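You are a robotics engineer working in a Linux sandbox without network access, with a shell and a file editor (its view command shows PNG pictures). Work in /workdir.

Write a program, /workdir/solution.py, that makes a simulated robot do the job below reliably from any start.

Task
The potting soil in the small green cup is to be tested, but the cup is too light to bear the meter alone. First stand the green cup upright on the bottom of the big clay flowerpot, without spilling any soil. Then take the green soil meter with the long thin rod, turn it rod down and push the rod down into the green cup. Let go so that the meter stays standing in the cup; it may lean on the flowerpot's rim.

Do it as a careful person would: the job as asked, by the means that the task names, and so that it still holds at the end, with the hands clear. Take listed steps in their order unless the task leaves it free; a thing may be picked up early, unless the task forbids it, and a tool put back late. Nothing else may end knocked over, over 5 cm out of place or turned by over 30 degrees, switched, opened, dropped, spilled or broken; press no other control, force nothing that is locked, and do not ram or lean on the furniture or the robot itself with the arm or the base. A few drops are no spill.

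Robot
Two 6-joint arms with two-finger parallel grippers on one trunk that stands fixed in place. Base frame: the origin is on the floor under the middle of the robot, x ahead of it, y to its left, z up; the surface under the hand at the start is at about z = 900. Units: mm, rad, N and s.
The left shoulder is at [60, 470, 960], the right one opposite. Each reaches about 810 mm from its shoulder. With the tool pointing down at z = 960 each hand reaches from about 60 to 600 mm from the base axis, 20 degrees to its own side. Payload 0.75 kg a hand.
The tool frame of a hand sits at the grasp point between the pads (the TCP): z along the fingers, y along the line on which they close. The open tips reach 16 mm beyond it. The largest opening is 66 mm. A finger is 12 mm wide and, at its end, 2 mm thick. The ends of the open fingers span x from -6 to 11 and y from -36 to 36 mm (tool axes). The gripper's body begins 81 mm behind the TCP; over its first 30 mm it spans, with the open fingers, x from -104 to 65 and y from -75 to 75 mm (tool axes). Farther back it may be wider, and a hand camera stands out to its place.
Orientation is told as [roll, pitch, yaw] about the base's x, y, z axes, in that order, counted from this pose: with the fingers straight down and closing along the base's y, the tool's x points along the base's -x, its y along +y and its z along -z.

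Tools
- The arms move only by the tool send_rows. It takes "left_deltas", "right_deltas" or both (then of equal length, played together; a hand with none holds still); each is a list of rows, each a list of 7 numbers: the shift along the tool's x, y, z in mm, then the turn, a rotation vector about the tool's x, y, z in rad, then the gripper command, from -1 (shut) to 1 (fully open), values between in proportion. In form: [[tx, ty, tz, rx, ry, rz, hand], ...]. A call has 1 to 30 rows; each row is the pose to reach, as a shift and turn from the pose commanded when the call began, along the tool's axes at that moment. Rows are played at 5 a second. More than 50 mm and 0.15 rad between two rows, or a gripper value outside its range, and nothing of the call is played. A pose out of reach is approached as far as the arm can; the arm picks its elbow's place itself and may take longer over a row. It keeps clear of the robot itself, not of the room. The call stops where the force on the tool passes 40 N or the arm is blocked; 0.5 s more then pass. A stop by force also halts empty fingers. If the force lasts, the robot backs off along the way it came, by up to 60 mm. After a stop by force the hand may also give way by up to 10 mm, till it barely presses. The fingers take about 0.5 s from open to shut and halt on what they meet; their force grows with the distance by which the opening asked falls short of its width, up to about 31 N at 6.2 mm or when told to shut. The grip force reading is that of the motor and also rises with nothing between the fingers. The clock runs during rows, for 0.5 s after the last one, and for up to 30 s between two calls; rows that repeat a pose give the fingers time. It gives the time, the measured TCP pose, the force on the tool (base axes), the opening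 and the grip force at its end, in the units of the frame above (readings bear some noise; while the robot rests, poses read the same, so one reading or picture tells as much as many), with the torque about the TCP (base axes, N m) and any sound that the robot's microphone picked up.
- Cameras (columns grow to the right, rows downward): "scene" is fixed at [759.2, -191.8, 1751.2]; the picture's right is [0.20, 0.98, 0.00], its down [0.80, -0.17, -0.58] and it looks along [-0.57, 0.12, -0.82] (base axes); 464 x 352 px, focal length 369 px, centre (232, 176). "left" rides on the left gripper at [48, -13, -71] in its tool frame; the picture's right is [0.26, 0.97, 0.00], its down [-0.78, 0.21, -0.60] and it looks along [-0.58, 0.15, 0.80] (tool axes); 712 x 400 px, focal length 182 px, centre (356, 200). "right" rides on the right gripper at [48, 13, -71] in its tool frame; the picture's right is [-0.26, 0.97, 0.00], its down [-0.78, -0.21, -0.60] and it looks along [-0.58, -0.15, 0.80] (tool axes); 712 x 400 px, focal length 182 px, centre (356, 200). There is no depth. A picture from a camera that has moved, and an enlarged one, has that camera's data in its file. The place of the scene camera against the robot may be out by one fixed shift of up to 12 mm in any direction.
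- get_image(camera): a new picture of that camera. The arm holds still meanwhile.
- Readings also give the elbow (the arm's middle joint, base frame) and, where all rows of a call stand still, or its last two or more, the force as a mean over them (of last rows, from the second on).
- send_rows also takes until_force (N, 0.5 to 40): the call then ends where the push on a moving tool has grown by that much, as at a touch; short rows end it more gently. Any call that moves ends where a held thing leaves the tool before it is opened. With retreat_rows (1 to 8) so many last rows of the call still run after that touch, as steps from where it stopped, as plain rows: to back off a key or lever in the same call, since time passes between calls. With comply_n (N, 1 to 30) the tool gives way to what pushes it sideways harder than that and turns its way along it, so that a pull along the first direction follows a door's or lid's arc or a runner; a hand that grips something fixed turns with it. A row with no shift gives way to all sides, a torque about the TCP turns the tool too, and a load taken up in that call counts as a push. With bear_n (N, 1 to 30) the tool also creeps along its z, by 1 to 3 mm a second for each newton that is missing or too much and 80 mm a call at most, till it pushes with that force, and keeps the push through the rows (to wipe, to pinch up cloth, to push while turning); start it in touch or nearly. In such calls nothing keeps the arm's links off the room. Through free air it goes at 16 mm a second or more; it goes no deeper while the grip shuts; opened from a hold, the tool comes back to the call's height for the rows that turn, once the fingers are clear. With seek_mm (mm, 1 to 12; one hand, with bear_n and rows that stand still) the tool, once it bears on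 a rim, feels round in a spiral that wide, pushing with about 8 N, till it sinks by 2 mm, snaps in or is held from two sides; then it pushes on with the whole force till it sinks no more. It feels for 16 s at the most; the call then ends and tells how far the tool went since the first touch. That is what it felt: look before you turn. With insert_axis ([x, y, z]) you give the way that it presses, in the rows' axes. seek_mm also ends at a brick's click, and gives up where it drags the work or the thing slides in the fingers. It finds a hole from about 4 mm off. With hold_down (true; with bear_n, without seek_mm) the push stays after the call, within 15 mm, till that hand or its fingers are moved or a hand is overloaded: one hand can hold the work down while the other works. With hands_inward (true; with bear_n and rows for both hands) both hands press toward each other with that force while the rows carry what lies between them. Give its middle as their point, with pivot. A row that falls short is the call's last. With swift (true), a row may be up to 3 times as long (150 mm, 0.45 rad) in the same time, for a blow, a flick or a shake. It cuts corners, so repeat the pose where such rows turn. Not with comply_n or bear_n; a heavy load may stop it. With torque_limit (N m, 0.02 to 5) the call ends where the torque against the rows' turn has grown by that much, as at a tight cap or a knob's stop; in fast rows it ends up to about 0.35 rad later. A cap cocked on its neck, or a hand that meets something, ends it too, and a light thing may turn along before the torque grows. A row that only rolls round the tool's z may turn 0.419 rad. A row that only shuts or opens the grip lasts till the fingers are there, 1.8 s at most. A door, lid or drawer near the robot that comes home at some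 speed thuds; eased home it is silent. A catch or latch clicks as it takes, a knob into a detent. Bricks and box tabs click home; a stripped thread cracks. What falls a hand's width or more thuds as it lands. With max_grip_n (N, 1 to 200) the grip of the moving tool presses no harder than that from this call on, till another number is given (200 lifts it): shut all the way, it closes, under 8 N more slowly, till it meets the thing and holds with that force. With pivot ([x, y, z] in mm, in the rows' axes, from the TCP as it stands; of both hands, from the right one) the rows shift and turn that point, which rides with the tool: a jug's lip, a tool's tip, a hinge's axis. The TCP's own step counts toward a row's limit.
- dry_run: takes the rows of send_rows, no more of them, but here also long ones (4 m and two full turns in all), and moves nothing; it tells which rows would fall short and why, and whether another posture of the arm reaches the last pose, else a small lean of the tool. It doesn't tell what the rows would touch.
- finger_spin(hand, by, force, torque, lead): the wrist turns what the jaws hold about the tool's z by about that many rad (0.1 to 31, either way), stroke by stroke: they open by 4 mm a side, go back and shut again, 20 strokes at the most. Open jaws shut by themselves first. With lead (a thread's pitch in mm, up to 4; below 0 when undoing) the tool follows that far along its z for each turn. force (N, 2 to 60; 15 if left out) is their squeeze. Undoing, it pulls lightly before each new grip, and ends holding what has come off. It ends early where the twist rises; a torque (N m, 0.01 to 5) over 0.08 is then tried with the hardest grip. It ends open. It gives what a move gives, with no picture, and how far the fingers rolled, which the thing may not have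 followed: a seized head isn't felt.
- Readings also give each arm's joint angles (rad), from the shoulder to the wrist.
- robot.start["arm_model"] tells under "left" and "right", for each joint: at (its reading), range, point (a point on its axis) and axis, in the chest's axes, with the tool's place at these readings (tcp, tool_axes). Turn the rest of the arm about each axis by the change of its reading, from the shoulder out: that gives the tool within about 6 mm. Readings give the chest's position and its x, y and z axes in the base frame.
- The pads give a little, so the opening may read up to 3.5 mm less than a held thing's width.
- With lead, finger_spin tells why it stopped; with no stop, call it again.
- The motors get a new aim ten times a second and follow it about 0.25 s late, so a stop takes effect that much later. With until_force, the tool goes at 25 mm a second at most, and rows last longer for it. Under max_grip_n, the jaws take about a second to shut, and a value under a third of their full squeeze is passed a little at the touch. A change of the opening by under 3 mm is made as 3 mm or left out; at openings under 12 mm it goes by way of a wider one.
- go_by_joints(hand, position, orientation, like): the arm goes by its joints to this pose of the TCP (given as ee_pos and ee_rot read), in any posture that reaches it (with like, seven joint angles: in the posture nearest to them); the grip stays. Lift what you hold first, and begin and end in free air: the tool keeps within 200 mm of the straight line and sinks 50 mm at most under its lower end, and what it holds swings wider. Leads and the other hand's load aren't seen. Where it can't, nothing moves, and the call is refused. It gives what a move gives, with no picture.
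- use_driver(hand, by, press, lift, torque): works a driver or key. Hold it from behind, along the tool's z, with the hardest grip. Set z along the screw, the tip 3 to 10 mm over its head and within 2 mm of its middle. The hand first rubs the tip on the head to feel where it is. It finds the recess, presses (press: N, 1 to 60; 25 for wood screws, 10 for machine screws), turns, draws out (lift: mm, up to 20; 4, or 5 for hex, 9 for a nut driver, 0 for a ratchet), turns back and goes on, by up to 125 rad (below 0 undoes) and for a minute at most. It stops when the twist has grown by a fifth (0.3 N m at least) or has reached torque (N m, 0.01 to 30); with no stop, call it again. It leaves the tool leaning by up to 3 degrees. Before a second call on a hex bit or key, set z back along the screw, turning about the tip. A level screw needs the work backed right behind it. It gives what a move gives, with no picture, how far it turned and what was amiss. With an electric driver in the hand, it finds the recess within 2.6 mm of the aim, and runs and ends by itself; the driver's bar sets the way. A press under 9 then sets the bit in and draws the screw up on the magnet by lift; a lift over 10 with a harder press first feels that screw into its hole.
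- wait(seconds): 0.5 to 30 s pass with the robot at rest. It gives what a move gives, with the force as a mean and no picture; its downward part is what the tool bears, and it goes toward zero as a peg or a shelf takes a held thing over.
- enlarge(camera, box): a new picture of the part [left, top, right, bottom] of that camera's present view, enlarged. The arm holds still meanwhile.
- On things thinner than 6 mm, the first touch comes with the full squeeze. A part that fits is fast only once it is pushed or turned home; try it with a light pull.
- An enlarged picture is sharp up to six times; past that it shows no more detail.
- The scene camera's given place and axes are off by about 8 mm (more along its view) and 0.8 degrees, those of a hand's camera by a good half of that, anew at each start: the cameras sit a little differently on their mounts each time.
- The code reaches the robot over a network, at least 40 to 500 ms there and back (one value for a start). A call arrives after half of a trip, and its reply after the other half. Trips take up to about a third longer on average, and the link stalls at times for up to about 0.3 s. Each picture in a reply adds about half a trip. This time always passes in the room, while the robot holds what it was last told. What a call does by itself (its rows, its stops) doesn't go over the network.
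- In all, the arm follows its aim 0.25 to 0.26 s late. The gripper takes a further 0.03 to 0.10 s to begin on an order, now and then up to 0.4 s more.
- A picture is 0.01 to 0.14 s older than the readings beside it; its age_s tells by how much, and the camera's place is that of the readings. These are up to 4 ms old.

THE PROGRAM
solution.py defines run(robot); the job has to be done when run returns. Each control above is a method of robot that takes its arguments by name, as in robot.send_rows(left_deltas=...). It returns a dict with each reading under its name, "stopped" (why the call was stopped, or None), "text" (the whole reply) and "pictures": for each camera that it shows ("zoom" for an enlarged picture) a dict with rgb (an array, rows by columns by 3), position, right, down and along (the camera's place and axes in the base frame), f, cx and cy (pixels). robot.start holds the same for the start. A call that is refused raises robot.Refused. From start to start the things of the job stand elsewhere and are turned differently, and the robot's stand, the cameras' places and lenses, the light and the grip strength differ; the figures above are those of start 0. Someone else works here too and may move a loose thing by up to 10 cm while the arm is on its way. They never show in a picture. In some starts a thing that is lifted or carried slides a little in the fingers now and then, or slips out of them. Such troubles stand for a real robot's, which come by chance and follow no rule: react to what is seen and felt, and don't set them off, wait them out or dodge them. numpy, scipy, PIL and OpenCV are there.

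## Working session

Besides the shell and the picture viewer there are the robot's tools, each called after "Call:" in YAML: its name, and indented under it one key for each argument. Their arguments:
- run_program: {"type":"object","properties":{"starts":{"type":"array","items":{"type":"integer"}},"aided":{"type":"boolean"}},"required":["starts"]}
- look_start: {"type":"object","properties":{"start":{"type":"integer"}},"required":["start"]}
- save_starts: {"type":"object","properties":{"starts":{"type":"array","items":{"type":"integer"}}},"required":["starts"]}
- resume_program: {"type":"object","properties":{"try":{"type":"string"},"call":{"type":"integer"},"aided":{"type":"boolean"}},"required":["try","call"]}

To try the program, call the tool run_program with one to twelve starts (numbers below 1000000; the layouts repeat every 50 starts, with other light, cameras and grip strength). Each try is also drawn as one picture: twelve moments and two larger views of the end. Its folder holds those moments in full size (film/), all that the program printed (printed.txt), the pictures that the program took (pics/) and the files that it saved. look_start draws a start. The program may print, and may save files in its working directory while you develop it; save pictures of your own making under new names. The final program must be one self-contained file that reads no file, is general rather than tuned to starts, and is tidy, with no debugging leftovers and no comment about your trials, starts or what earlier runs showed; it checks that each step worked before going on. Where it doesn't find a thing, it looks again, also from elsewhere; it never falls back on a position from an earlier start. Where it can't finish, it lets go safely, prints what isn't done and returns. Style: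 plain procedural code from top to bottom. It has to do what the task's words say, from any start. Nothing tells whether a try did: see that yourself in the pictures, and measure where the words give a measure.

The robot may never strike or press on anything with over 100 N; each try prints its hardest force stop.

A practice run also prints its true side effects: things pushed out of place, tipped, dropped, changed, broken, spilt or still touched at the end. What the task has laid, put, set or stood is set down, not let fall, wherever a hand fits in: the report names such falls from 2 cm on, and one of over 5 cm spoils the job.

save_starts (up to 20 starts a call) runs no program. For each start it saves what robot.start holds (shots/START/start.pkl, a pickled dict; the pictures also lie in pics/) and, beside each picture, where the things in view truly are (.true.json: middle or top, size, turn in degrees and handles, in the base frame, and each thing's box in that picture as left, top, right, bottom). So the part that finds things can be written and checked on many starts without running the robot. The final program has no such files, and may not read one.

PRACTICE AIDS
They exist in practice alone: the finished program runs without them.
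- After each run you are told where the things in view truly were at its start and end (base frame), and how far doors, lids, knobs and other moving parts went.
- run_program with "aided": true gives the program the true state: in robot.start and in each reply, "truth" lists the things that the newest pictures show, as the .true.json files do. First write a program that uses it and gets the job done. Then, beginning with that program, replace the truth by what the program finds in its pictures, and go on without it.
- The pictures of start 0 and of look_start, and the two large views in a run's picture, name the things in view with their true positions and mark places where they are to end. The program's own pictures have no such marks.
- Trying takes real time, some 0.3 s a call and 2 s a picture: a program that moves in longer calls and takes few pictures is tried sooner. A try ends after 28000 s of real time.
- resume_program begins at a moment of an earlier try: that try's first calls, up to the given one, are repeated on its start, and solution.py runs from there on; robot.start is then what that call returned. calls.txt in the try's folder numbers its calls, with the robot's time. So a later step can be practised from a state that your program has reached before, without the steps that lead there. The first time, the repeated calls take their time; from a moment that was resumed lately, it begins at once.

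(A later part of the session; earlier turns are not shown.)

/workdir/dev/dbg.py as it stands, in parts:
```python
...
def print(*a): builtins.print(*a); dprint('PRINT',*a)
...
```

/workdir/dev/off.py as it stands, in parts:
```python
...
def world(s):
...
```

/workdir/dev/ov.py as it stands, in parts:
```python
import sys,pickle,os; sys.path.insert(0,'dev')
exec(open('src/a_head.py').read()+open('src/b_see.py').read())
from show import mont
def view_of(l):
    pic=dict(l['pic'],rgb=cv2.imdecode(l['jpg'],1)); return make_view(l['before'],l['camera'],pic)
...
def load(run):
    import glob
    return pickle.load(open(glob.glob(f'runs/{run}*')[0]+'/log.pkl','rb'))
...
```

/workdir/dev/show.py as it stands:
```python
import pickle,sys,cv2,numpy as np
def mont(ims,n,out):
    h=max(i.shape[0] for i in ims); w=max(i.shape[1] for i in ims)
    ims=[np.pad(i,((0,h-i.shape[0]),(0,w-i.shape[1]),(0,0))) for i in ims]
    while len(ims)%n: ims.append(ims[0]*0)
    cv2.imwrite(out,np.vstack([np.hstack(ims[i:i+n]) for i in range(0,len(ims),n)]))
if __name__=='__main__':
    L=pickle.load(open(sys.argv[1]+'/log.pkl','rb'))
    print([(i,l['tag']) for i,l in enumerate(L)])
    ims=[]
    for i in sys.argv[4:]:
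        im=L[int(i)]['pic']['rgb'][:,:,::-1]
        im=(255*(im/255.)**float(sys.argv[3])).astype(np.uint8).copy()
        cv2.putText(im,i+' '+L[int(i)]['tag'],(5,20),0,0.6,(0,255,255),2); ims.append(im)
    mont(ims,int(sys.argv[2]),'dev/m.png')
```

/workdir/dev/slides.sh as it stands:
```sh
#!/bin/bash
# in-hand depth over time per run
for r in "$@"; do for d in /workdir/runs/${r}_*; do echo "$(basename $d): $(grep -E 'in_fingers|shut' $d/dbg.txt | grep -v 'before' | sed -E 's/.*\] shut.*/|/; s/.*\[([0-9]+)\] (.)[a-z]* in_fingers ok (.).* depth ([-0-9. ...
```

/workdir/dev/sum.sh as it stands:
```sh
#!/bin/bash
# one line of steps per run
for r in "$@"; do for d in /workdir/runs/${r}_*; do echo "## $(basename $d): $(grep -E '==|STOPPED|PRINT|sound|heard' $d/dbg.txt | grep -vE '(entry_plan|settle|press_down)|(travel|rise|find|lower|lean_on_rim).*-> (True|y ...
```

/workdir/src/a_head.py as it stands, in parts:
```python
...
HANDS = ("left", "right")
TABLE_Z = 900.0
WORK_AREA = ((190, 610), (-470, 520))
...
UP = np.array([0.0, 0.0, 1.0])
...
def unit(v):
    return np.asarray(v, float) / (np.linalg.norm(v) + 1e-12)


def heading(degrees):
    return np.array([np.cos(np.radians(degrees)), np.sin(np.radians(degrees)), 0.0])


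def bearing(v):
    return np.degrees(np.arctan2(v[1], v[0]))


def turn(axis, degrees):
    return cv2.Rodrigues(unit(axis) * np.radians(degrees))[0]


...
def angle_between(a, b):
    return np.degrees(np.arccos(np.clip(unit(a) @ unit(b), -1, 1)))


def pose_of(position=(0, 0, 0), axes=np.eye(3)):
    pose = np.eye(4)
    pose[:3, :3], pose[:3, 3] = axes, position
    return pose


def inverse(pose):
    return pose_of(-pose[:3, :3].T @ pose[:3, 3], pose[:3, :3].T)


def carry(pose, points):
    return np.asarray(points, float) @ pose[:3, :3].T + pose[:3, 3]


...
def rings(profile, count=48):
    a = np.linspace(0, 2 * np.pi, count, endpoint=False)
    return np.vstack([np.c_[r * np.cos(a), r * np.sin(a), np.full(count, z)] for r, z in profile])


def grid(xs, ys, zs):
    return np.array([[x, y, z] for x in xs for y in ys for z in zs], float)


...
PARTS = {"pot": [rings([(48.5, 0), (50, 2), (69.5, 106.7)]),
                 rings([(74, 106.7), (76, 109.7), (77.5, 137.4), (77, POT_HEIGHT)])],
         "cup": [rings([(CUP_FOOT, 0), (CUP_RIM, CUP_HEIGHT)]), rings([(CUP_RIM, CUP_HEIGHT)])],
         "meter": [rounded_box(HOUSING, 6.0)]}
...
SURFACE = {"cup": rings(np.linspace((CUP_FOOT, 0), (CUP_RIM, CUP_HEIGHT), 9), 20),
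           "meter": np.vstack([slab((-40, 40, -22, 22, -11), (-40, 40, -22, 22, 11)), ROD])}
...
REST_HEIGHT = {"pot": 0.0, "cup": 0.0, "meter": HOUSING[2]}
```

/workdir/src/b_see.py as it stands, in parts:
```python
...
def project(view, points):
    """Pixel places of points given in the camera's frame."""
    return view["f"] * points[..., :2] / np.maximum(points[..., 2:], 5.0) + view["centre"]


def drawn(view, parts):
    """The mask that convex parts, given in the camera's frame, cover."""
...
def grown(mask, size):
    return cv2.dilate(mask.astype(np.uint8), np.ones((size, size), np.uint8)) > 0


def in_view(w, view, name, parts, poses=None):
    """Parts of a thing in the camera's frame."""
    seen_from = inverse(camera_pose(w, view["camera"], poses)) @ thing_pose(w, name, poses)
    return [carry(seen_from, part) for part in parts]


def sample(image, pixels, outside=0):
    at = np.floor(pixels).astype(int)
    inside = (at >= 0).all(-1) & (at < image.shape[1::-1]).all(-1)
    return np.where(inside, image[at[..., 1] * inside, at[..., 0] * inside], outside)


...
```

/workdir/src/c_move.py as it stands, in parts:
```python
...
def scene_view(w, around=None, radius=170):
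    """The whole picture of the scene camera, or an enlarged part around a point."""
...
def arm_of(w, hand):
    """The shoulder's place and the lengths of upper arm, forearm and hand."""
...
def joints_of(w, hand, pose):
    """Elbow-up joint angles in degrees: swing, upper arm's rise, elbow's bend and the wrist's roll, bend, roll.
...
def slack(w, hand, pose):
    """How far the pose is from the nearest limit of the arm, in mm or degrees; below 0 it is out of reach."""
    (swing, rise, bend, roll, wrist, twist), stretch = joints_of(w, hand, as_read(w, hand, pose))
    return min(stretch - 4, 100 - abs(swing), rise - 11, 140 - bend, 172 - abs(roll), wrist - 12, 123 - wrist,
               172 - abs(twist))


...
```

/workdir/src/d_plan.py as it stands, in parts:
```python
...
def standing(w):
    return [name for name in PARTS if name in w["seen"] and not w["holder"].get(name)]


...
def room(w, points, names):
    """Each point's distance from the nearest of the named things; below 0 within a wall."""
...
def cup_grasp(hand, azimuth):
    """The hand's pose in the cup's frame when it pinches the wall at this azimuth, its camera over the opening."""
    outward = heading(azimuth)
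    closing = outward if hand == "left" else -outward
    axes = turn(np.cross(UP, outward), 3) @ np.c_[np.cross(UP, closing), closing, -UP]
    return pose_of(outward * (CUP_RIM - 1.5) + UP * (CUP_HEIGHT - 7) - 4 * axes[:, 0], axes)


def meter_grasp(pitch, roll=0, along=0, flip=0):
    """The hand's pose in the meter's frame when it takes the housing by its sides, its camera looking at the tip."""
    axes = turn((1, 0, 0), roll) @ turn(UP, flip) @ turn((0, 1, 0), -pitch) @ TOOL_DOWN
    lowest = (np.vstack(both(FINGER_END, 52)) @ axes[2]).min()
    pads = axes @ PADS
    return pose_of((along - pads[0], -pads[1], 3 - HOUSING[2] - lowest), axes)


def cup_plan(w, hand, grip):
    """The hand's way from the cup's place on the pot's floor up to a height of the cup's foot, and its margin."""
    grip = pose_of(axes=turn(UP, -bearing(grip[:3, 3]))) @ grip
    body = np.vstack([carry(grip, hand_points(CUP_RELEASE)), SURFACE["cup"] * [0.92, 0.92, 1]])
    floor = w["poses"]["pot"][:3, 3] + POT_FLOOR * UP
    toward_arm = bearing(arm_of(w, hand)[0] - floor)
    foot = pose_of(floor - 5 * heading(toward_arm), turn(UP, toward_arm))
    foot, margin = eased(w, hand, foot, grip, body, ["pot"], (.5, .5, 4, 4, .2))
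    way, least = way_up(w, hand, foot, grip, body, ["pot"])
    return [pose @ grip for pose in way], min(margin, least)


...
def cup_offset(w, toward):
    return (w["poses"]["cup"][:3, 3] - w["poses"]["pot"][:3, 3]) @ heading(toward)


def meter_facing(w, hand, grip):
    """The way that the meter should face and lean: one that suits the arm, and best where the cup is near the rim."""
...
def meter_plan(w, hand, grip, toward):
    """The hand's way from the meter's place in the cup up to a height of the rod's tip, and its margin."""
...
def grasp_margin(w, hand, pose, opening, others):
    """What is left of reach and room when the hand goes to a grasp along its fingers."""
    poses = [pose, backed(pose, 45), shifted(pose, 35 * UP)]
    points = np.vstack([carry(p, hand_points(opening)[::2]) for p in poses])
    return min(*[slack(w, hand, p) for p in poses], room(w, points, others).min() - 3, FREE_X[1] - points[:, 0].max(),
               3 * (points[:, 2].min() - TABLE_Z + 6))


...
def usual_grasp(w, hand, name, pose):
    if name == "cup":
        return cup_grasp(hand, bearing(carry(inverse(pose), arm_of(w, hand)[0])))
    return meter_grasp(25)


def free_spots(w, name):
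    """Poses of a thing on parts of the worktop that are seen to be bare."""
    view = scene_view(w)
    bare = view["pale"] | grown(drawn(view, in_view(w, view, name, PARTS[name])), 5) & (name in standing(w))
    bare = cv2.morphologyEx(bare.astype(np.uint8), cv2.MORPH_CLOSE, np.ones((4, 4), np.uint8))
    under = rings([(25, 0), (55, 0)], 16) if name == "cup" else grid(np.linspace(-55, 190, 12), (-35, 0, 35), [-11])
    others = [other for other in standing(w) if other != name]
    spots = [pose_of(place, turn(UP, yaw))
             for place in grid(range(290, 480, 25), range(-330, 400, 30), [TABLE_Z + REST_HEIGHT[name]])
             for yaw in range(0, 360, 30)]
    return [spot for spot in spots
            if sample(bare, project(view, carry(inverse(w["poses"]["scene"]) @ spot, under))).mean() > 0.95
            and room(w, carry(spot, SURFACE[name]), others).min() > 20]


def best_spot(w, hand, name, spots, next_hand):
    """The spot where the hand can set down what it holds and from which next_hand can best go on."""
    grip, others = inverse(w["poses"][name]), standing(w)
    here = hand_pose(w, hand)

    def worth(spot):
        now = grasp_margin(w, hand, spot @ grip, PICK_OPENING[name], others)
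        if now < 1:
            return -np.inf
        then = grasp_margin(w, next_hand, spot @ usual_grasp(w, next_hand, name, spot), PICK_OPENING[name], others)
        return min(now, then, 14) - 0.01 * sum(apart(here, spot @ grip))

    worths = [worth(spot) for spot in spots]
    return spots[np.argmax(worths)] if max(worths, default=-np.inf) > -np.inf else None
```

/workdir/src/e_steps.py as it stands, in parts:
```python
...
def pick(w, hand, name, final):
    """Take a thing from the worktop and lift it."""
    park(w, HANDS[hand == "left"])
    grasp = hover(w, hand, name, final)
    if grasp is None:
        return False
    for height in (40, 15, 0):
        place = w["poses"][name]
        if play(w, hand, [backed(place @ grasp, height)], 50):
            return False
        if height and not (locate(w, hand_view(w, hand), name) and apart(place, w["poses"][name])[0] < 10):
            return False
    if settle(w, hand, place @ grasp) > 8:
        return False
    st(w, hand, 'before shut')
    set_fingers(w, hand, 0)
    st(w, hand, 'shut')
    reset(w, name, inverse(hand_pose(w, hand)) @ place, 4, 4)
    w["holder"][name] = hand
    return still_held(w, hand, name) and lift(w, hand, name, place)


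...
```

```bash
cd /workdir; dev/sum.sh 011; dev/slides.sh 011; grep -vE "track (NO|ok) pot|rise|entry_plan" runs/011_start15/dbg.txt | cut -c1-170 | sed -n 1,75p
```

```text
## 011_start13: 16 lift left cup:True;16 pick left cup:True;16 fetch cup:left;27 cup_in_pot :True;27 stand_cup left:True;30 cup_in_pot :True;47 lift right meter:True;47 pick right meter:True;47 fetch meter:right;68 meter_in_cup :True;68 stand_meter right:True;
lean 19 tip [330.1 139.5 914. ] cup room 4.651518800743964
   [68] right track ok meter [ 339.4  104.5 1017.3] tilt 19.5 true [342.0, 102.0, 1016.0] t110 tip [328.6 139.5 913.6]
   [30] scene track ok cup [329.7 144.8 951.2] tilt 0.1 true [332.0, 140.0, 951.0] t0
## 011_start15: 19 lift left cup:True;19 pick left cup:True;26 set_down left cup:None;26 lay_aside left cup right:None;26 fetch cup:None;43] STOPPED stopped in row 4 (left hand): the held thing left the tool; the commanded pose is now the measured one;46 lift left cup:False;46 pick left cup:False;46 fetch cup:None;64 lift left cup:True;64 pick left cup:True;71 set_down left cup:None;71 lay_aside left cup right:None;71 fetch cup:None;89 lift left cup:True;89 pick left cup:True;96 set_down left cup:None;96 lay_aside left cup right:None;96 fetch cup:None;114 lift left cup:True;114 pick left cup:True;121 set_down left cup:None;121 lay_aside left cup right:None;121 fetch cup:None;139 lift left cup:True;139 pick left cup:True;146 set_down left cup:None;146 lay_aside left cup right:None;146 fetch cup:None;PRINT Not done: cup;
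   [1] scene track ok meter [ 410.1 -276.1  911. ] tilt 90.0 true [412.0, -271.0, 911.0] t0 tip [ 381.6 -382.4  911. ]
   [143] left in_fingers ok cup [315.7 180.4 946.4] tilt 0.4 true [318.0, 186.0, 943.0] t1 inhand [  6.8 -30.7  85.9] ax [ -0.4  -3.6 -57.2] depth 13.1
## 011_start21: 16 lift left cup:True;16 pick left cup:True;16 fetch cup:left;27 cup_in_pot :True;27 stand_cup left:True;31 cup_in_pot :True;45 lift right meter:True;45 pick right meter:True;45 fetch meter:right;65 meter_in_cup :True;65 stand_meter right:True;
lean 19 tip [330.6 117.2 914.7] cup room 4.41314650228843
   [65] right track ok meter [ 346.5   84.5 1018. ] tilt 20.2 true [354.0, 83.0, 1016.0] t111 tip [331.  119.2 914.7]
   [31] scene track ok cup [330.  121.6 951.5] tilt 0.4 true [339.0, 120.0, 951.0] t0
## 011_start22: 16 lift left cup:True;16 pick left cup:True;16 fetch cup:left;27 cup_in_pot :True;27 stand_cup left:True;31 cup_in_pot :True;36 pick right meter:False;36 fetch meter:None;39 cup_in_pot :True;53 lift right meter:True;53 pick right meter:True;53 fetch meter:right;76 meter_in_cup :True;76 stand_meter right:True;
lean 24 tip [478.1 210.4 911.5] cup room 6.618801436022344
   [76] right track ok meter [ 456.3  174.8 1006.8] tilt 29.5 true [467.0, 173.0, 1007.0] t121 tip [483.8 221.4 911.1]
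   [39] scene track ok cup [476.  202.6 952.1] tilt 0.5 true [484.0, 200.0, 951.0] t0
## 011_start23: 16 lift left cup:True;16 pick left cup:True;16 fetch cup:left;27 cup_in_pot :True;27 stand_cup left:True;31 cup_in_pot :True;37 pick right meter:False;37 fetch meter:None;40 cup_in_pot :True;58 lift right meter:True;58 pick right meter:True;67 set_down right meter:None;67 lay_aside right meter right:None;67 fetch meter:None;70 cup_in_pot :True;85 lift right meter:True;85 pick right meter:True;85 fetch meter:right;108 meter_in_cup :True;108 stand_meter right:True;
lean 20 tip [399.9 130.5 911.6] cup room 4.921248243801143
   [108] right track ok meter [ 401.9   95.8 1013.2] tilt 23.3 true [409.0, 88.0, 1013.0] t114 tip [393.9 138.7 912.2]
   [70] scene track ok cup [399.7 131.7 951.8] tilt 0.5 true [405.0, 123.0, 951.0] t0
## 011_start7: 18 lift left cup:True;18 pick left cup:True;18 fetch cup:left;30] STOPPED stopped in row 6 (left hand): the force on the tool passed its limit at 40 N (the readings are from after the stop); the commanded pose is now the measured one;30 rise left:False;31 cup_in_pot :True;31 stand_cup left:True;35 cup_in_pot :True;40 pick right meter:False;40 fetch meter:None;43 cup_in_pot :True;60 lift right meter:True;60 pick right meter:True;68 set_down right meter:None;68 lay_aside right meter right:None;68 fetch meter:None;71 cup_in_pot :True;85 lift right meter:True;85 pick right meter:True;85 fetch meter:right;106 meter_in_cup :True;106 stand_meter right:True;
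lean 19 tip [415.6 -18.2 912.9] cup room 3.3976359529880256
   [106] right track ok meter [ 419.1  -58.3 1016.9] tilt 19.8 true [421.0, -60.0, 1016.0] t112 tip [418.1 -21.  913.4]
   [71] scene track ok cup [411.5 -13.4 951.4] tilt 0.0 true [415.0, -18.0, 951.0] t0
011_start13: | c16.8 c16.9 c16.7 c16.1 c15.3 c15.2 c15.0 | m14.6 m14.7 m14.8 m14.7 m14.7 m14.8 m15.1 m15.0 m15.2 m15.0 m15.2 m14.9 m14.9 
011_start15: | c17.5 c17.4 c17.5 c17.6 c17.5 | c17.2 c17.4 NO-l44 NO-l45 | c16.3 c16.6 c16.8 c14.6 c14.6 | c16.2 c16.1 c16.2 c10.0 c10.1 | c16.3 c16.1 c10.7 c10.6 c10.5 | c16.1 c16.0 c16.1 c13.0 c13.1 
011_start21: | c15.8 c15.5 c15.7 c15.2 c15.3 c15.6 c15.1 | m11.9 m11.9 m12.1 m12.0 m11.9 m11.9 m12.1 m12.0 m12.2 m11.7 m11.7 m11.6 m11.6 
011_start22: | c17.1 c17.0 c17.1 c17.3 c17.2 c17.1 c18.0 | m12.2 m12.2 m12.4 m12.2 m12.1 m12.2 m12.3 m12.3 m12.3 m12.3 m13.1 m13.0 m13.5 
011_start23: | c17.3 c17.3 c17.3 c16.5 c16.4 c16.1 c16.0 | m12.4 m12.6 m12.6 m12.5 m12.5 | m10.1 m10.2 m10.3 m10.2 m10.1 m10.5 m10.5 m10.6 m10.6 m10.6 m10.8 m11.4 m10.8 
011_start7: | c16.7 c16.6 c16.5 c16.3 c16.5 c16.5 c16.4 | m11.8 m11.8 m11.9 m11.9 m11.8 | m11.9 m12.0 m12.1 m12.0 m12.0 m12.0 m11.9 m12.2 m12.0 m11.8 m12.0 m12.0 NO-s101 
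   [0] scene track ok cup [315.5 214.2 942.5] tilt 0.0 true [317.0, 216.0, 943.0] t0
   [0] left track ok cup [314.7 209.4 942.5] tilt 0.0 true [317.0, 216.0, 943.0] t0 err [0.6 2.4 2.1] [0.7 2.1 0.3]
   [0] right track ok cup [315.  210.7 942.6] tilt 0.1 true [317.0, 216.0, 943.0] t0 err [-3.5 -4.3  2.1] [-0.9  0.1  0.3]
   [1] scene track ok meter [ 410.1 -276.1  911. ] tilt 90.0 true [412.0, -271.0, 911.0] t0 tip [ 381.6 -382.4  911. ]
[1 t0] == find meter -> True
[2 t0] == find pot -> True
   [3] scene track ok cup [314.5 210.6 942.6] tilt 0.1 true [317.0, 216.0, 943.0] t0
[3 t0] == find cup -> True
[4 t5] == travel left -> True
[5 t9] == travel right -> True
[7 t12] == travel left -> True
   [8] left track ok cup [314.4 211.6 942.6] tilt 0.1 true [317.0, 216.0, 943.0] t0 err [-0.6 -0.7  0.6] [ 1.5  2.8 -1. ]
   [10] left track ok cup [314.5 211.6 942.5] tilt 0.1 true [317.0, 216.0, 943.0] t0 err [-0.5 -0.2  0.6] [ 1.4  2.4 -1. ]
   [12] left track ok cup [314.5 211.7 942.5] tilt 0.1 true [317.0, 216.0, 943.0] t0 err [-0.4 -0.2  0.9] [ 1.5  2.1 -1.1]
[13 t18] == settle left -> 1.0535784212059478
[13] before shut [328.4 247.9 979.8] F [ 2.  -1.2  6.1] w 30.0 q [-38  81  97  -3  70 -24]
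[14] shut [328.5 247.4 979. ] F [ 4.1 -2.4 11.9] w 4.0 q [-38  81  97  -3  70 -24]
   [15] left in_fingers ok cup [313.1 213.3 942.9] tilt 1.6 true [316.0, 218.0, 943.0] t2 inhand [  5.7 -34.   80.4] ax [  0.6  -1.3 -57.3] depth 17.5 err [-0.4 -0.2  0.9
[16] lifted [ 327.   247.9 1006.9] F [-0.4 -0.8 -9.6] w 4.0 q [-38  81  92  -3  78 -24]
   [17] left in_fingers ok cup [310.2 214.8 970.5] tilt 1.7 true [313.0, 219.0, 971.0] t2 inhand [  5.7 -34.   80.4] ax [  0.6  -1.4 -57.3] depth 17.4 err [-0.4 -0.2  0.9
[18] lifted [ 323.4  252.7 1166.8] F [-10.    7.2 -13. ] w 4.0 q [-38  83  64  -2 103 -25]
   [19] left in_fingers ok cup [ 309.4  217.6 1131.1] tilt 4.0 true [311.0, 222.0, 1131.0] t4 inhand [  5.6 -34.   80.4] ax [  0.7  -1.4 -57.3] depth 17.5 err [-0.4 -0.2 
[19 t25] == lift left cup -> True
[19 t25] == pick left cup -> True
[20 t29] == travel left -> True
   [21] left in_fingers ok cup [342.1 180.5 989.4] tilt 0.2 true [345.0, 183.0, 987.0] t0 inhand [  5.2 -33.8  80.3] ax [  0.9  -1.5 -57.3] depth 17.6 err [-0.6  1.5  3.2
   [23] left in_fingers ok cup [340.4 179.6 944.3] tilt 0.3 true [343.0, 182.0, 943.0] t0 inhand [  5.4 -33.8  80.4] ax [  0.7  -1.5 -57.3] depth 17.5 err [-0.6  1.5  3.2
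[24] press 3.5 [355.1 212.6 981.3] F [ 5.8 -3.9 18.4] w 4.0 q [-40  73  88  -2  72 -28]
[24 t33] == press_down left cup -> 3.5486378738244184
[26 t38] == set_down left cup -> None
[26 t38] == lay_aside left cup right -> None
[26 t38] == fetch cup -> None
[28 t39] == find pot -> True
   [29] scene track ok cup [341.1 177.6 942.6] tilt 0.0 true [344.0, 182.0, 943.0] t0
[29 t39] == find cup -> True
[30 t43] == travel left -> True
[32 t46] == travel left -> True
   [33] left track ok cup [340.1 178.4 942.6] tilt 0.0 true [344.0, 182.0, 943.0] t0 err [-1.3  1.3  1.4] [ 2.   2.4 -0.8]
   [35] left track ok cup [340.1 178.3 942.6] tilt 0.0 true [344.0, 182.0, 943.0] t0 err [-1.   1.7  0.5] [ 2.   2.4 -0.8]
   [37] left track ok cup [340.  178.3 942.6] tilt 0.0 true [344.0, 182.0, 943.0] t0 err [-1.   1.9  0.8] [ 1.9  2.5 -0.8]
[38 t52] == settle left -> 1.0244943644366513
[38] before shut [334.3 215.3 981.1] F [ 0.4 -1.2  7. ] w 30.0 q [-42  77  93  -1  69 -58]
[39] shut [334.1 215.2 979.3] F [ 3.5 -4.5  9.3] w 4.2 q [-42  77  93  -2  69 -57]
   [40] left in_fingers ok cup [339.  178.5 942.2] tilt 0.5 true [342.0, 182.0, 943.0] t1 inhand [  4.1 -32.5  81.5] ax [  0.5  -2.8 -57.2] depth 17.2 err [-1.   1.9  0.8
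[41] lifted [ 333.3  215.8 1006.6] F [ 0.3 -0.1 -9.9] w 4.2 q [-42  77  88  -2  76 -57]
   [42] left in_fingers ok cup [337.3 180.1 968.6] tilt 1.6 true [341.0, 183.0, 969.0] t1 inhand [  4.  -32.3  81.4] ax [  0.6  -3.  -57.2] depth 17.4 err [-1.   1.9  0.8
   [43] STOPPED stopped in row 4 (left hand): the held thing left the tool; the commanded pose is now the measured one
[43] lifted [ 334.4  215.3 1050.2] F [ 2.8 -4.2  4.2] w 0.0 q [-42  79  82  -1  82 -58]
   [44] left in_fingers NO cup
   [45] left in_fingers NO cup
[46 t59] == lift left cup -> False
[46 t59] == pick left cup -> False
[46 t59] == fetch cup -> None
[48 t61] == find pot -> True
   [49] scene track ok cup [339.  181.8 942.6] tilt 0.0 true [341.0, 189.0, 943.0] t0
[49 t61] == find cup -> True
[50 t65] == travel left -> True
[52 t68] == travel left -> True
   [53] left track ok cup [338.4 182.5 942.6] tilt 0.1 true [341.0, 189.0, 943.0] t0 err [-0.2 -1.6  1.3] [ 1.9  2.8 -0.7]
   [55] left track ok cup [338.3 182.5 942.5] tilt 0.1 true [341.0, 189.0, 943.0] t0 err [-0.1 -1.2  0.5] [ 1.9  2.7 -0.7]
   [57] left track ok cup [338.2 182.5 942.5] tilt 0.1 true [341.0, 189.0, 943.0] t0 err [-0.  -1.2  0.5] [ 1.8  2.7 -0.7]
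[58 t74] == settle left -> 1.4887186163014943
[58] before shut [333.6 220.8 981. ] F [ 1.8 -0.6  6.3] w 30.0 q [-42  79  94  -1  69 -56]
[59] shut [333.9 220.5 979.3] F [ 5.  -2.2  9.2] w 2.2 q [-42  78  94  -1  68 -56]
   [60] left in_fingers ok cup [336.  183.3 942. ] tilt 1.5 true [338.0, 191.0, 943.0] t1 inhand [  6.9 -33.6  81.6] ax [  0.1  -1.4 -57.3] depth 16.3 err [-0.  -1.2  0.5
[61] lifted [ 333.1  220.9 1007.8] F [-1.2  0.3 -9.2] w 2.2 q [-42  78  89  -1  76 -56]
   [62] left in_fingers ok cup [334.  184.7 969.7] tilt 1.1 true [336.0, 192.0, 971.0] t1 inhand [  6.8 -33.3  81.4] ax [  0.2  -1.6 -57.3] depth 16.6 err [-0.  -1.2  0.5
[63] lifted [ 329.4  225.3 1166.4] F [-10.1   9.5 -13.3] w 2.2 q [-42  80  60  -1 102 -57]
   [64] left in_fingers ok cup [ 332.4  187.4 1130.4] tilt 3.3 true [335.0, 194.0, 1131.0] t3 inhand [  7.2 -33.2  81.3] ax [ -0.   -1.7 -57.3] depth 16.8 err [-0.  -1.2 
[64 t81] == lift left cup -> True
[64 t81] == pick left cup -> True
[65 t85] == travel left -> True
   [66] left in_fingers ok cup [316.2 178.7 988.2] tilt 2.3 true [318.0, 185.0, 985.0] t1 inhand [  9.9 -31.6  83.9] ax [ -1.9  -2.9 -57.2] depth 14.6 err [ 0.7 -2.   4. 
   [68] left in_fingers ok cup [313.9 179.4 945.4] tilt 1.0 true [316.0, 186.0, 943.0] t0 inhand [ 10.9 -31.6  83.8] ax [ -2.5  -2.9 -57.2] depth 14.6 err [ 0.7 -2.   4. 
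[69] press 4.9 [333.1 210.5 985.4] F [ 3.4 -3.2 20.3] w 2.0 q [-43  79  94  -2  67 -24]
```

```bash
cd /workdir; grep -E "entry_plan" runs/011_start7/dbg.txt | head -8; sed -n '/fetch cup/,/stand_cup/p' runs/011_start7/dbg.txt | cut -c1-200; cat dev/off.py dev/t1.py
```

```text
[3 t0] == entry_plan left cup -> margin 0.3
[3 t0] == entry_plan right cup -> margin 3.1
[18 t22] == entry_plan left cup -> margin 1.3
[20 t27] == entry_plan left cup -> margin 2.8
[22 t30] == entry_plan left cup -> margin 2.8
[24 t32] == entry_plan left cup -> margin 3.4
[36 t47] == entry_plan left meter -> margin 21.9
[36 t47] == entry_plan right meter -> margin 17.3
[18 t22] == fetch cup -> left
[18 t22] == entry_plan left cup -> margin 1.3
[19 t27] == travel left -> True
   [20] left in_fingers ok cup [ 397.6   11.8 1116. ] tilt 17.7 true [401.0, 13.0, 1114.0] t17 inhand [  0.6 -31.9  81.7] ax [ -0.   -2.4 -57.2] depth 16.3 err [ 2.2  0.7 -2.4] [ 4.  -2.  -1.1]
   [20] left track ok pot [410.8 -18.2 969.9] tilt 0.1 true [412.0, -18.0, 970.0] t0 err [ 4.1 -0.7 -4.1] [ 4.9 -1.8 -0.7]
[20] level 13 [ 371.3   45.5 1139.8] F [-14.   19.3 -16.2] w 2.3 q [-52  56  33  -6  91 -97]
[20 t27] == entry_plan left cup -> margin 2.8
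   [22] left in_fingers ok cup [ 411.4  -15.6 1031.7] tilt 10.7 true [412.0, -13.0, 1033.0] t11 inhand [  0.4 -31.9  81.7] ax [  0.1  -2.5 -57.2] depth 16.5 err [ 4.1 -0.7 -4.1] [ 4.9 -1.8 -0.7]
   [22] left track ok pot [410.9 -18.2 969.9] tilt 0.1 true [412.0, -18.0, 970.0] t0 err [ 3.1 -0.6 -4.1] [ 5.2 -1.8 -0.6]
[22] level 7 [ 385.5   18.  1062.3] F [-14.4  19.2 -11.4] w 2.3 q [-52  47  33  -6  88 -93]
[22 t30] == entry_plan left cup -> margin 2.8
   [24] left in_fingers ok cup [415.5 -24.4 971.9] tilt 1.9 true [416.0, -22.0, 972.0] t2 inhand [  0.1 -31.7  81.6] ax [  0.4  -2.7 -57.2] depth 16.5 err [ 3.1 -0.6 -4.1] [ 5.2 -1.8 -0.6]
   [24] left track ok pot [411.1 -17.5 969.9] tilt 0.0 true [412.0, -18.0, 970.0] t0 err [ 1.8 -4.5 -2.4] [ 5.  -2.3 -0.4]
[24] level 2 [ 391.9    0.9 1010. ] F [-16.6  22.8 -10.7] w 2.3 q [-53  34  18  -6  98 -94]
[24 t32] == entry_plan left cup -> margin 3.4
   [26] left in_fingers ok cup [413.9 -26.9 953.2] tilt 0.4 true [416.0, -21.0, 953.0] t1 inhand [ -0.3 -31.4  81.4] ax [  0.6  -2.9 -57.2] depth 16.4 err [ 1.8 -4.5 -2.4] [ 5.  -2.3 -0.4]
   [26] left track NO pot
   [27] scene track ok pot [411.  -18.1 969.9] tilt 0.0 true [412.0, -18.0, 970.0] t0
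[27] down [392.8   0.8 990.7] F [-12.3  16.3  -2.8] w 2.3 q [-53  31  18  -6  99 -92]
[27 t35] == lower left cup -> True
[28] press 3.0 [393.    0.7 990.7] F [-15.3  20.   -3.3] w 2.3 q [-53  32  19  -5  98 -92]
[28 t36] == press_down left cup -> 2.984989751280409
[29] open [394.4   0.5 990.6] F [ 15.4 -21.9  20.1] w 9.9 q [-53  32  19  -5  97 -91]
   [30] STOPPED stopped in row 6 (left hand): the force on the tool passed its limit at 40 N (the readings are from after the stop); the commanded pose is now the measured one
[30 t39] == rise left -> False
   [31] left track ok pot [410.8 -17.8 969.9] tilt 0.0 true [411.0, -11.0, 970.0] t0 err [ 3.5 -6.9 -5.2] [ 4.8 -1.5 -1.1]
   [31] left track ok cup [413.6 -23.3 949.7] tilt 0.2 true [416.0, -17.0, 951.0] t0 err [ 2.6 -5.2 -5.1] [ 4.8 -1.4 -1. ]
[31 t39] == cup_in_pot  -> True
[31 t39] == stand_cup left -> True
import sys,pickle,json,time,types; sys.path.insert(0,'dev')
import glob
for f in sorted(glob.glob('src/*.py')): exec(compile(open(f).read(),f,'exec'))
from col import T
np.set_printoptions(precision=1,suppress=True,linewidth=200)
NM={'pot':'clay plant pot','cup':'soil cup','meter':'soil moisture meter'}
def world(s):
    d=pickle.load(open(f'shots/{s}/start.pkl','rb')); t=T(s)
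    w=new_world(types.SimpleNamespace(start=d))
    for n in PARTS:
        c=np.array(t[NM[n]]['centre']); y=t[NM[n]]['yaw']*(n=='meter')
        p=np.r_[c[:2]-(70*heading(y)[:2] if n=='meter' else 0),TABLE_Z+REST_HEIGHT[n]]
        reset(w,n,pose_of(p,turn(UP,y)),2,1); w['seen'].add(n)
    return w
exec(open('dev/off.py').read())
print(len(hand_points(10)))
for s,h in((19,'left'),(9,'left'),(0,'left'),(4,'left'),(25,'left'),(38,'left'),(15,'right'),(7,'left')):
    w=world(s); g=cup_grasp(h,0); t0=time.time(); way,m=cup_plan(w,h,g); pot=w['poses']['pot'][:3,3]
    print(s,h,round(np.linalg.norm((pot-arm_of(w,h)[0])[:2])),f'margin {m:.1f} {time.time()-t0:.2f}s')
    if s in(0,38):
      for p in way:
        f=p@inverse(g); print('    ',f[:3,3]-pot,f'tilt {angle_between(f[:3,2],UP):.1f} slack {slack(w,h,p):.1f} room {room(w,carry(p,hand_points(10)),["pot"]).min():.1f} {room(w,carry(f,SURFACE["cup"]),["pot"]).min():.1f}',joints_of(w,h,p)[0])
    else:
      for p in way[0],way[-1]:
        f=p@inverse(g); print('    ',f[:3,3]-pot,f'tilt {angle_between(f[:3,2],UP):.1f}')
```

```bash
cd /workdir; cat > dev/t3.py <<'EOF'
exec(open('dev/off.py').read())
import ov
L=ov.load(sys.argv[1]); l=[l for l in L if l['camera']=='scene' and l['n']==int(sys.argv[2])][0]
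w=dict(l['before']); v=ov.view_of(l); scene_view=lambda w:v
name=sys.argv[3]
spots=free_spots(w,name); im=cv2.resize(v['rgb'][:,:,::-1].copy(),None,fx=2,fy=2); pm=cv2.resize(v['pale'].astype('u1')*255,None,fx=2,fy=2)
for p in {tuple(s[:3,3]) for s in spots}:
    q=project(v,carry(inverse(w['poses']['scene']),p)); cv2.circle(im,tuple((2*q).astype(int)),3,(0,0,255),-1)
cv2.imwrite('dev/m.png',np.hstack([im,np.dstack([pm]*3)]))
for x in range(230,480,30):
    print(x,' '.join('%4d/%-4d'%tuple(grasp_margin(w,h,pose_of((x,y,900))@usual_grasp(w,h,name,pose_of((x,y,900))),30,['pot']) for h in HANDS) for y in range(-150,200,30)))
EOF
python3 dev/t3.py 011_start15 6 cup
```

```text
230  -44/38    -18/36      7/35     27/33     28/31     29/30     30/29     32/28     33/4      35/-21    37/-47    32/-73 
260  -52/41    -26/40      0/38     24/36     31/35     32/33     33/32     35/21     37/-3     39/-29    40/-55    35/-81 
290  -60/44    -35/43     -9/41     15/40     31/37     35/34     37/30     38/11     40/-13    42/-38    43/-64    38/-90 
320  -70/43    -45/42    -20/29      4/23     25/25     25/30     32/23     40/0      42/-24    44/-49    45/-74    42/-100
350  -81/42    -56/25    -32/15     -7/11      1/0      14/1      16/10     29/-12    41/-36    43/-61    44/-85    45/-111
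380  -93/27    -69/16    -44/11    -21/-7     -7/-5     -6/-7     15/-6     17/-26    34/-49    41/-73    43/-98    44/-123
410 -106/17    -82/12    -58/-6    -35/-7    -12/-7     -7/-7     -1/-18    15/-40    21/-63    39/-87    41/-111   43/-136
440 -120/16    -96/-5    -73/-6    -50/-1    -28/-6     -6/-13    -6/-34     4/-56    18/-79    37/-102   39/-125   41/-149
470 -135/15   -112/-4    -89/-7    -66/-7    -45/-10   -24/-30    -6/-51    -3/-73    20/-95    34/-117   37/-140   39/-164
```

View /workdir/dev/m.png

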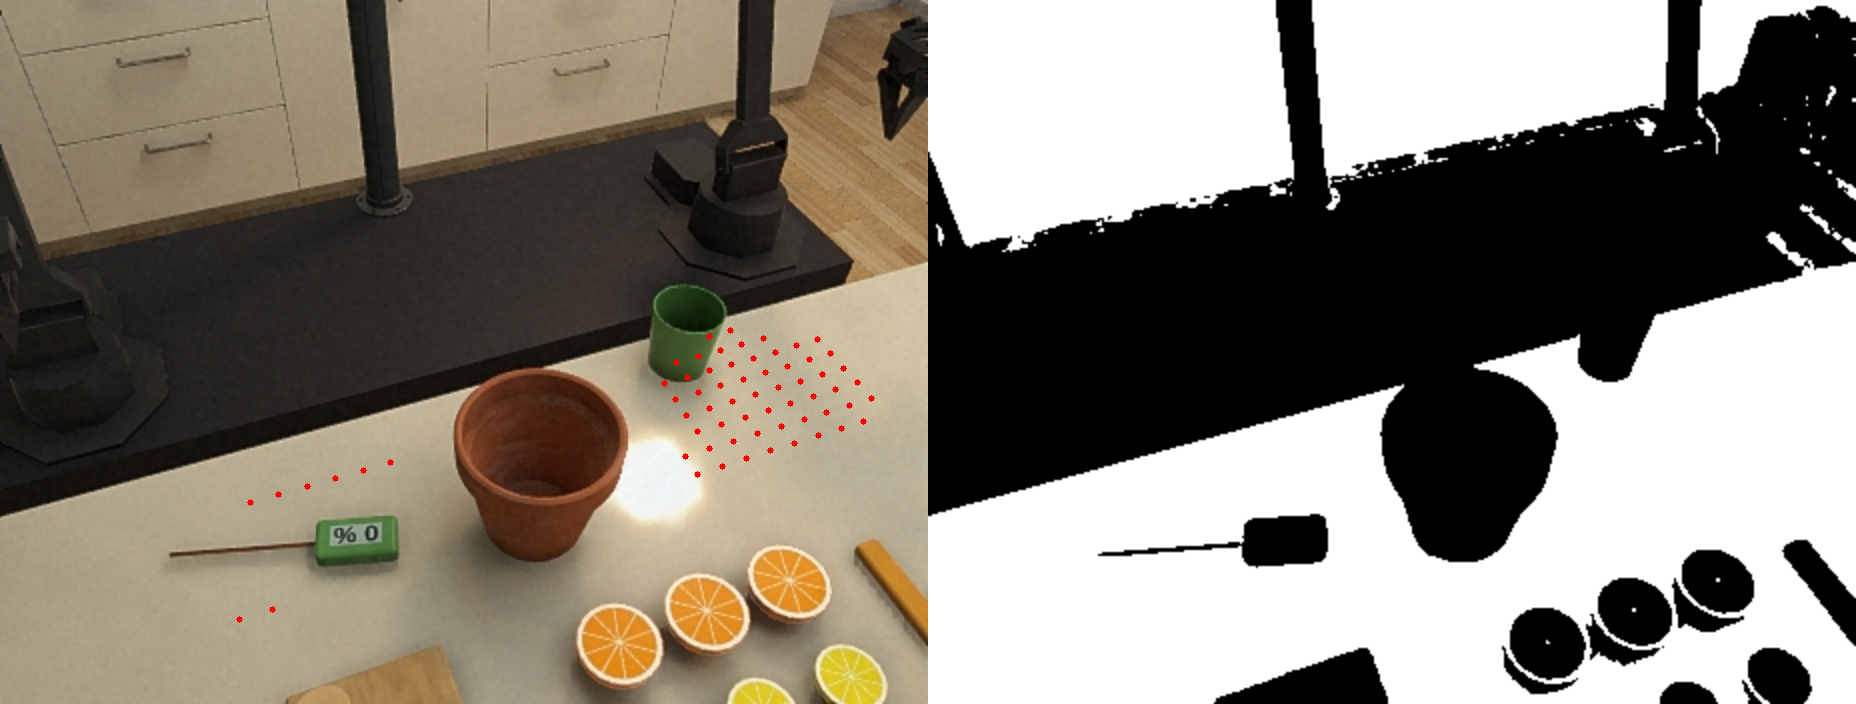

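```bash
cd /workdir; python3 - <<'EOF'
p='src/d_plan.py'; s=open(p).read()
a=s.index('def free_spots('); b=s.index('def best_spot(')
s=s[:a]+'''def free_spots(w, name):
    """Poses of a thing on parts of the worktop that are seen to be bare, or lie behind the job's own things."""
    view = scene_view(w)

    def share(mask, points):
        return sample(mask, project(view, carry(inverse(w["poses"]["scene"]), points))).mean()

    edge = next((x for x in range(150, 400, 5) if share(view["pale"], grid([x], range(-300, 400, 20), [TABLE_Z])) > 0.35),
                400)
    own = drawn(view, [part for other in standing(w) for part in in_view(w, view, other, PARTS[other])])
    bare = cv2.morphologyEx((view["pale"] | grown(own, 7)).astype(np.uint8), cv2.MORPH_CLOSE, np.ones((5, 5), np.uint8))
    under = rings([(25, 0), (55, 0)], 16) if name == "cup" else grid(np.linspace(-55, 190, 12), (-35, 0, 35), [-11])
    others = [other for other in standing(w) if other != name]
    spots = [pose_of(place, turn(UP, yaw))
             for place in grid(range(edge + 60, 480, 25), range(-330, 400, 30), [TABLE_Z + REST_HEIGHT[name]])
             for yaw in range(0, 360, 30)]
    return [spot for spot in spots if carry(spot, under)[:, 0].min() > edge and share(bare, carry(spot, under)) > 0.95
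            and room(w, carry(spot, SURFACE[name]), others).min() > 20]


'''+s[b:]
s=s.replace('''    toward_arm = bearing(arm_of(w, hand)[0] - floor)
    foot = pose_of(floor - 5 * heading(toward_arm), turn(UP, toward_arm))
''','''    # With reach to spare, the hand goes in where it leaves the cup near the other arm, which brings the meter.
    own, other = arm_of(w, hand)[0] - floor, arm_of(w, OTHER_HAND[hand])[0] - floor
    spare = np.clip((570 - np.linalg.norm(own)) / 90, 0, 0.8)
    side = bearing((1 - spare) * unit(own) - spare * unit(other))
    foot = pose_of(floor - 5 * heading(side), turn(UP, side))
''')
open(p,'w').write(s)
p='src/a_head.py'; s=open(p).read()
s=s.replace('TABLE_Z = 900.0','OTHER_HAND = {"left": "right", "right": "left"}\nTABLE_Z = 900.0')
open(p,'w').write(s)
p='src/e_steps.py'; s=open(p).read()
s=s.replace('HANDS[hand == "left"]','OTHER_HAND[hand]')
open(p,'w').write(s)
EOF
cat > dev/t4.py <<'EOF'
exec(open('dev/off.py').read())
for s in range(40):
    w=world(s); g=cup_grasp('left',0); way,m=cup_plan(w,'left',g); pot=w['poses']['pot'][:3,3]
    f=way[0]@inverse(g); top=way[-1]@inverse(g); w['poses']['cup']=pose_of(f[:3,3]); gm=meter_grasp(25)
    t=meter_facing(w,'right',gm); wm,mm=meter_plan(w,'right',gm,t)
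    print(s,pot[:2].astype(int),int(np.linalg.norm((pot-arm_of(w,'left')[0])[:2])),f'm {m:.1f} off {np.linalg.norm((f[:3,3]-pot)[:2]):.1f}@{bearing(f[:3,3]-pot)%360:.0f} toptilt {angle_between(top[:3,2],UP):.0f} q6 {joints_of(w,"left",way[0])[0][5]:.0f} bend {min(joints_of(w,"left",p)[0][2] for p in way):.0f}| face {t} along {cup_offset(w,t):.1f} m {mm:.0f} slack {min(slack(w,"right",p) for p in wm):.0f}')
EOF
python3 dev/t4.py; python3 dev/t3.py 011_start15 6 cup >/dev/null
```

```text
0 [350  60] 502 m 3.1 off 8.6@257 toptilt 8 q6 -46 bend 35| face 280 along 7.9 m 17 slack 44
1 [337  86] 473 m 3.1 off 8.6@254 toptilt 7 q6 -42 bend 40| face 280 along 7.7 m 17 slack 41
2 [350 110] 462 m 3.1 off 8.6@254 toptilt 6 q6 -39 bend 42| face 280 along 7.7 m 17 slack 25
3 [350 110] 462 m 3.1 off 8.6@254 toptilt 6 q6 -39 bend 42| face 280 along 7.7 m 17 slack 25
4 [350  10] 543 m 3.0 off 8.4@286 toptilt 10 q6 -80 bend 32| face 280 along 8.4 m 17 slack 49
5 [400  60] 532 m 3.0 off 8.4@282 toptilt 9 q6 -68 bend 32| face 280 along 8.4 m 17 slack 23
6 [405  -5] 587 m 2.1 off 8.7@303 toptilt 16 q6 -95 bend 18| face 272 along 7.5 m 17 slack 46
7 [412 -18] 601 m -1.0 off 11.7@301 toptilt 18 q6 -92 bend 14| face 272 along 10.2 m 16 slack 48
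8 [333  40] 509 m 3.1 off 8.5@262 toptilt 8 q6 -54 bend 35| face 280 along 8.1 m 17 slack 45
9 [382 111] 482 m 3.1 off 8.6@253 toptilt 8 q6 -34 bend 38| face 280 along 7.6 m 17 slack 23
10 [400  60] 532 m 3.0 off 8.4@282 toptilt 9 q6 -68 bend 32| face 280 along 8.4 m 17 slack 23
11 [344 -23] 569 m 3.1 off 8.6@299 toptilt 13 q6 -96 bend 19| face 280 along 8.1 m 17 slack 49
12 [301  35] 497 m 3.1 off 8.6@255 toptilt 7 q6 -50 bend 36| face 280 along 7.8 m 17 slack 42
13 [325 145] 419 m 3.1 off 8.6@257 toptilt 5 q6 -41 bend 51| face 280 along 7.9 m 17 slack 24
14 [350  10] 543 m 3.0 off 8.4@286 toptilt 10 q6 -80 bend 32| face 280 along 8.4 m 17 slack 49
15 [460 -30] 640 m -3.8 off 8.1@290 toptilt 24 q6 -91 bend 16| face 272 along 7.7 m 17 slack 35
16 [382  74] 510 m 3.2 off 8.5@263 toptilt 9 q6 -48 bend 34| face 280 along 8.2 m 17 slack 25
17 [350  10] 543 m 3.0 off 8.4@286 toptilt 10 q6 -80 bend 31| face 280 along 8.4 m 17 slack 49
18 [350  60] 502 m 3.1 off 8.6@257 toptilt 8 q6 -46 bend 35| face 280 along 7.9 m 17 slack 44
19 [336 161] 414 m 3.1 off 8.6@257 toptilt 5 q6 -39 bend 52| face 280 along 7.9 m 17 slack 23
20 [336  34] 515 m 3.2 off 8.5@266 toptilt 8 q6 -59 bend 34| face 280 along 8.3 m 17 slack 45
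21 [333 126] 439 m 3.1 off 8.6@256 toptilt 5 q6 -41 bend 47| face 280 along 7.8 m 17 slack 25
22 [478 204] 495 m 3.1 off 8.6@252 toptilt 11 q6 -17 bend 34| face 248 along 8.5 m 16 slack 14
23 [398 127] 481 m 3.1 off 8.6@252 toptilt 8 q6 -31 bend 38| face 272 along 8.1 m 17 slack 23
24 [327  42] 504 m 3.1 off 8.6@259 toptilt 8 q6 -51 bend 35| face 280 along 8.0 m 17 slack 44
25 [373  -8] 571 m 3.1 off 8.6@302 toptilt 13 q6 -96 bend 19| face 280 along 7.9 m 17 slack 48
26 [400 110] 495 m 3.1 off 8.6@251 toptilt 9 q6 -32 bend 35| face 272 along 8.0 m 17 slack 24
27 [352  16] 539 m 3.0 off 8.4@283 toptilt 10 q6 -77 bend 33| face 280 along 8.4 m 17 slack 49
28 [343  77] 484 m 3.1 off 8.6@253 toptilt 7 q6 -41 bend 38| face 280 along 7.6 m 17 slack 42
29 [415 154] 475 m 3.1 off 8.6@253 toptilt 8 q6 -28 bend 39| face 272 along 8.1 m 17 slack 24
30 [337   8] 538 m 3.0 off 8.4@282 toptilt 9 q6 -77 bend 32| face 280 along 8.4 m 17 slack 48
31 [347 -10] 559 m 3.2 off 8.6@295 toptilt 12 q6 -91 bend 25| face 280 along 8.3 m 17 slack 50
32 [386 109] 486 m 3.1 off 8.6@252 toptilt 8 q6 -34 bend 37| face 280 along 7.6 m 17 slack 23
33 [350  60] 502 m 3.1 off 8.6@257 toptilt 8 q6 -46 bend 35| face 280 along 7.9 m 17 slack 44
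34 [350  60] 502 m 3.1 off 8.6@257 toptilt 8 q6 -46 bend 35| face 280 along 7.9 m 17 slack 44
35 [400 110] 495 m 3.1 off 8.6@251 toptilt 9 q6 -32 bend 35| face 272 along 8.0 m 17 slack 24
36 [314 101] 447 m 3.1 off 8.6@256 toptilt 5 q6 -45 bend 45| face 288 along 7.2 m 17 slack 25
37 [350  60] 502 m 3.1 off 8.6@257 toptilt 8 q6 -46 bend 35| face 280 along 7.9 m 17 slack 44
38 [376 -27] 589 m 1.6 off 9.2@300 toptilt 16 q6 -94 bend 18| face 280 along 8.6 m 17 slack 45
39 [424  16] 581 m 3.1 off 8.6@307 toptilt 15 q6 -96 bend 18| face 272 along 7.0 m 17 slack 42
```

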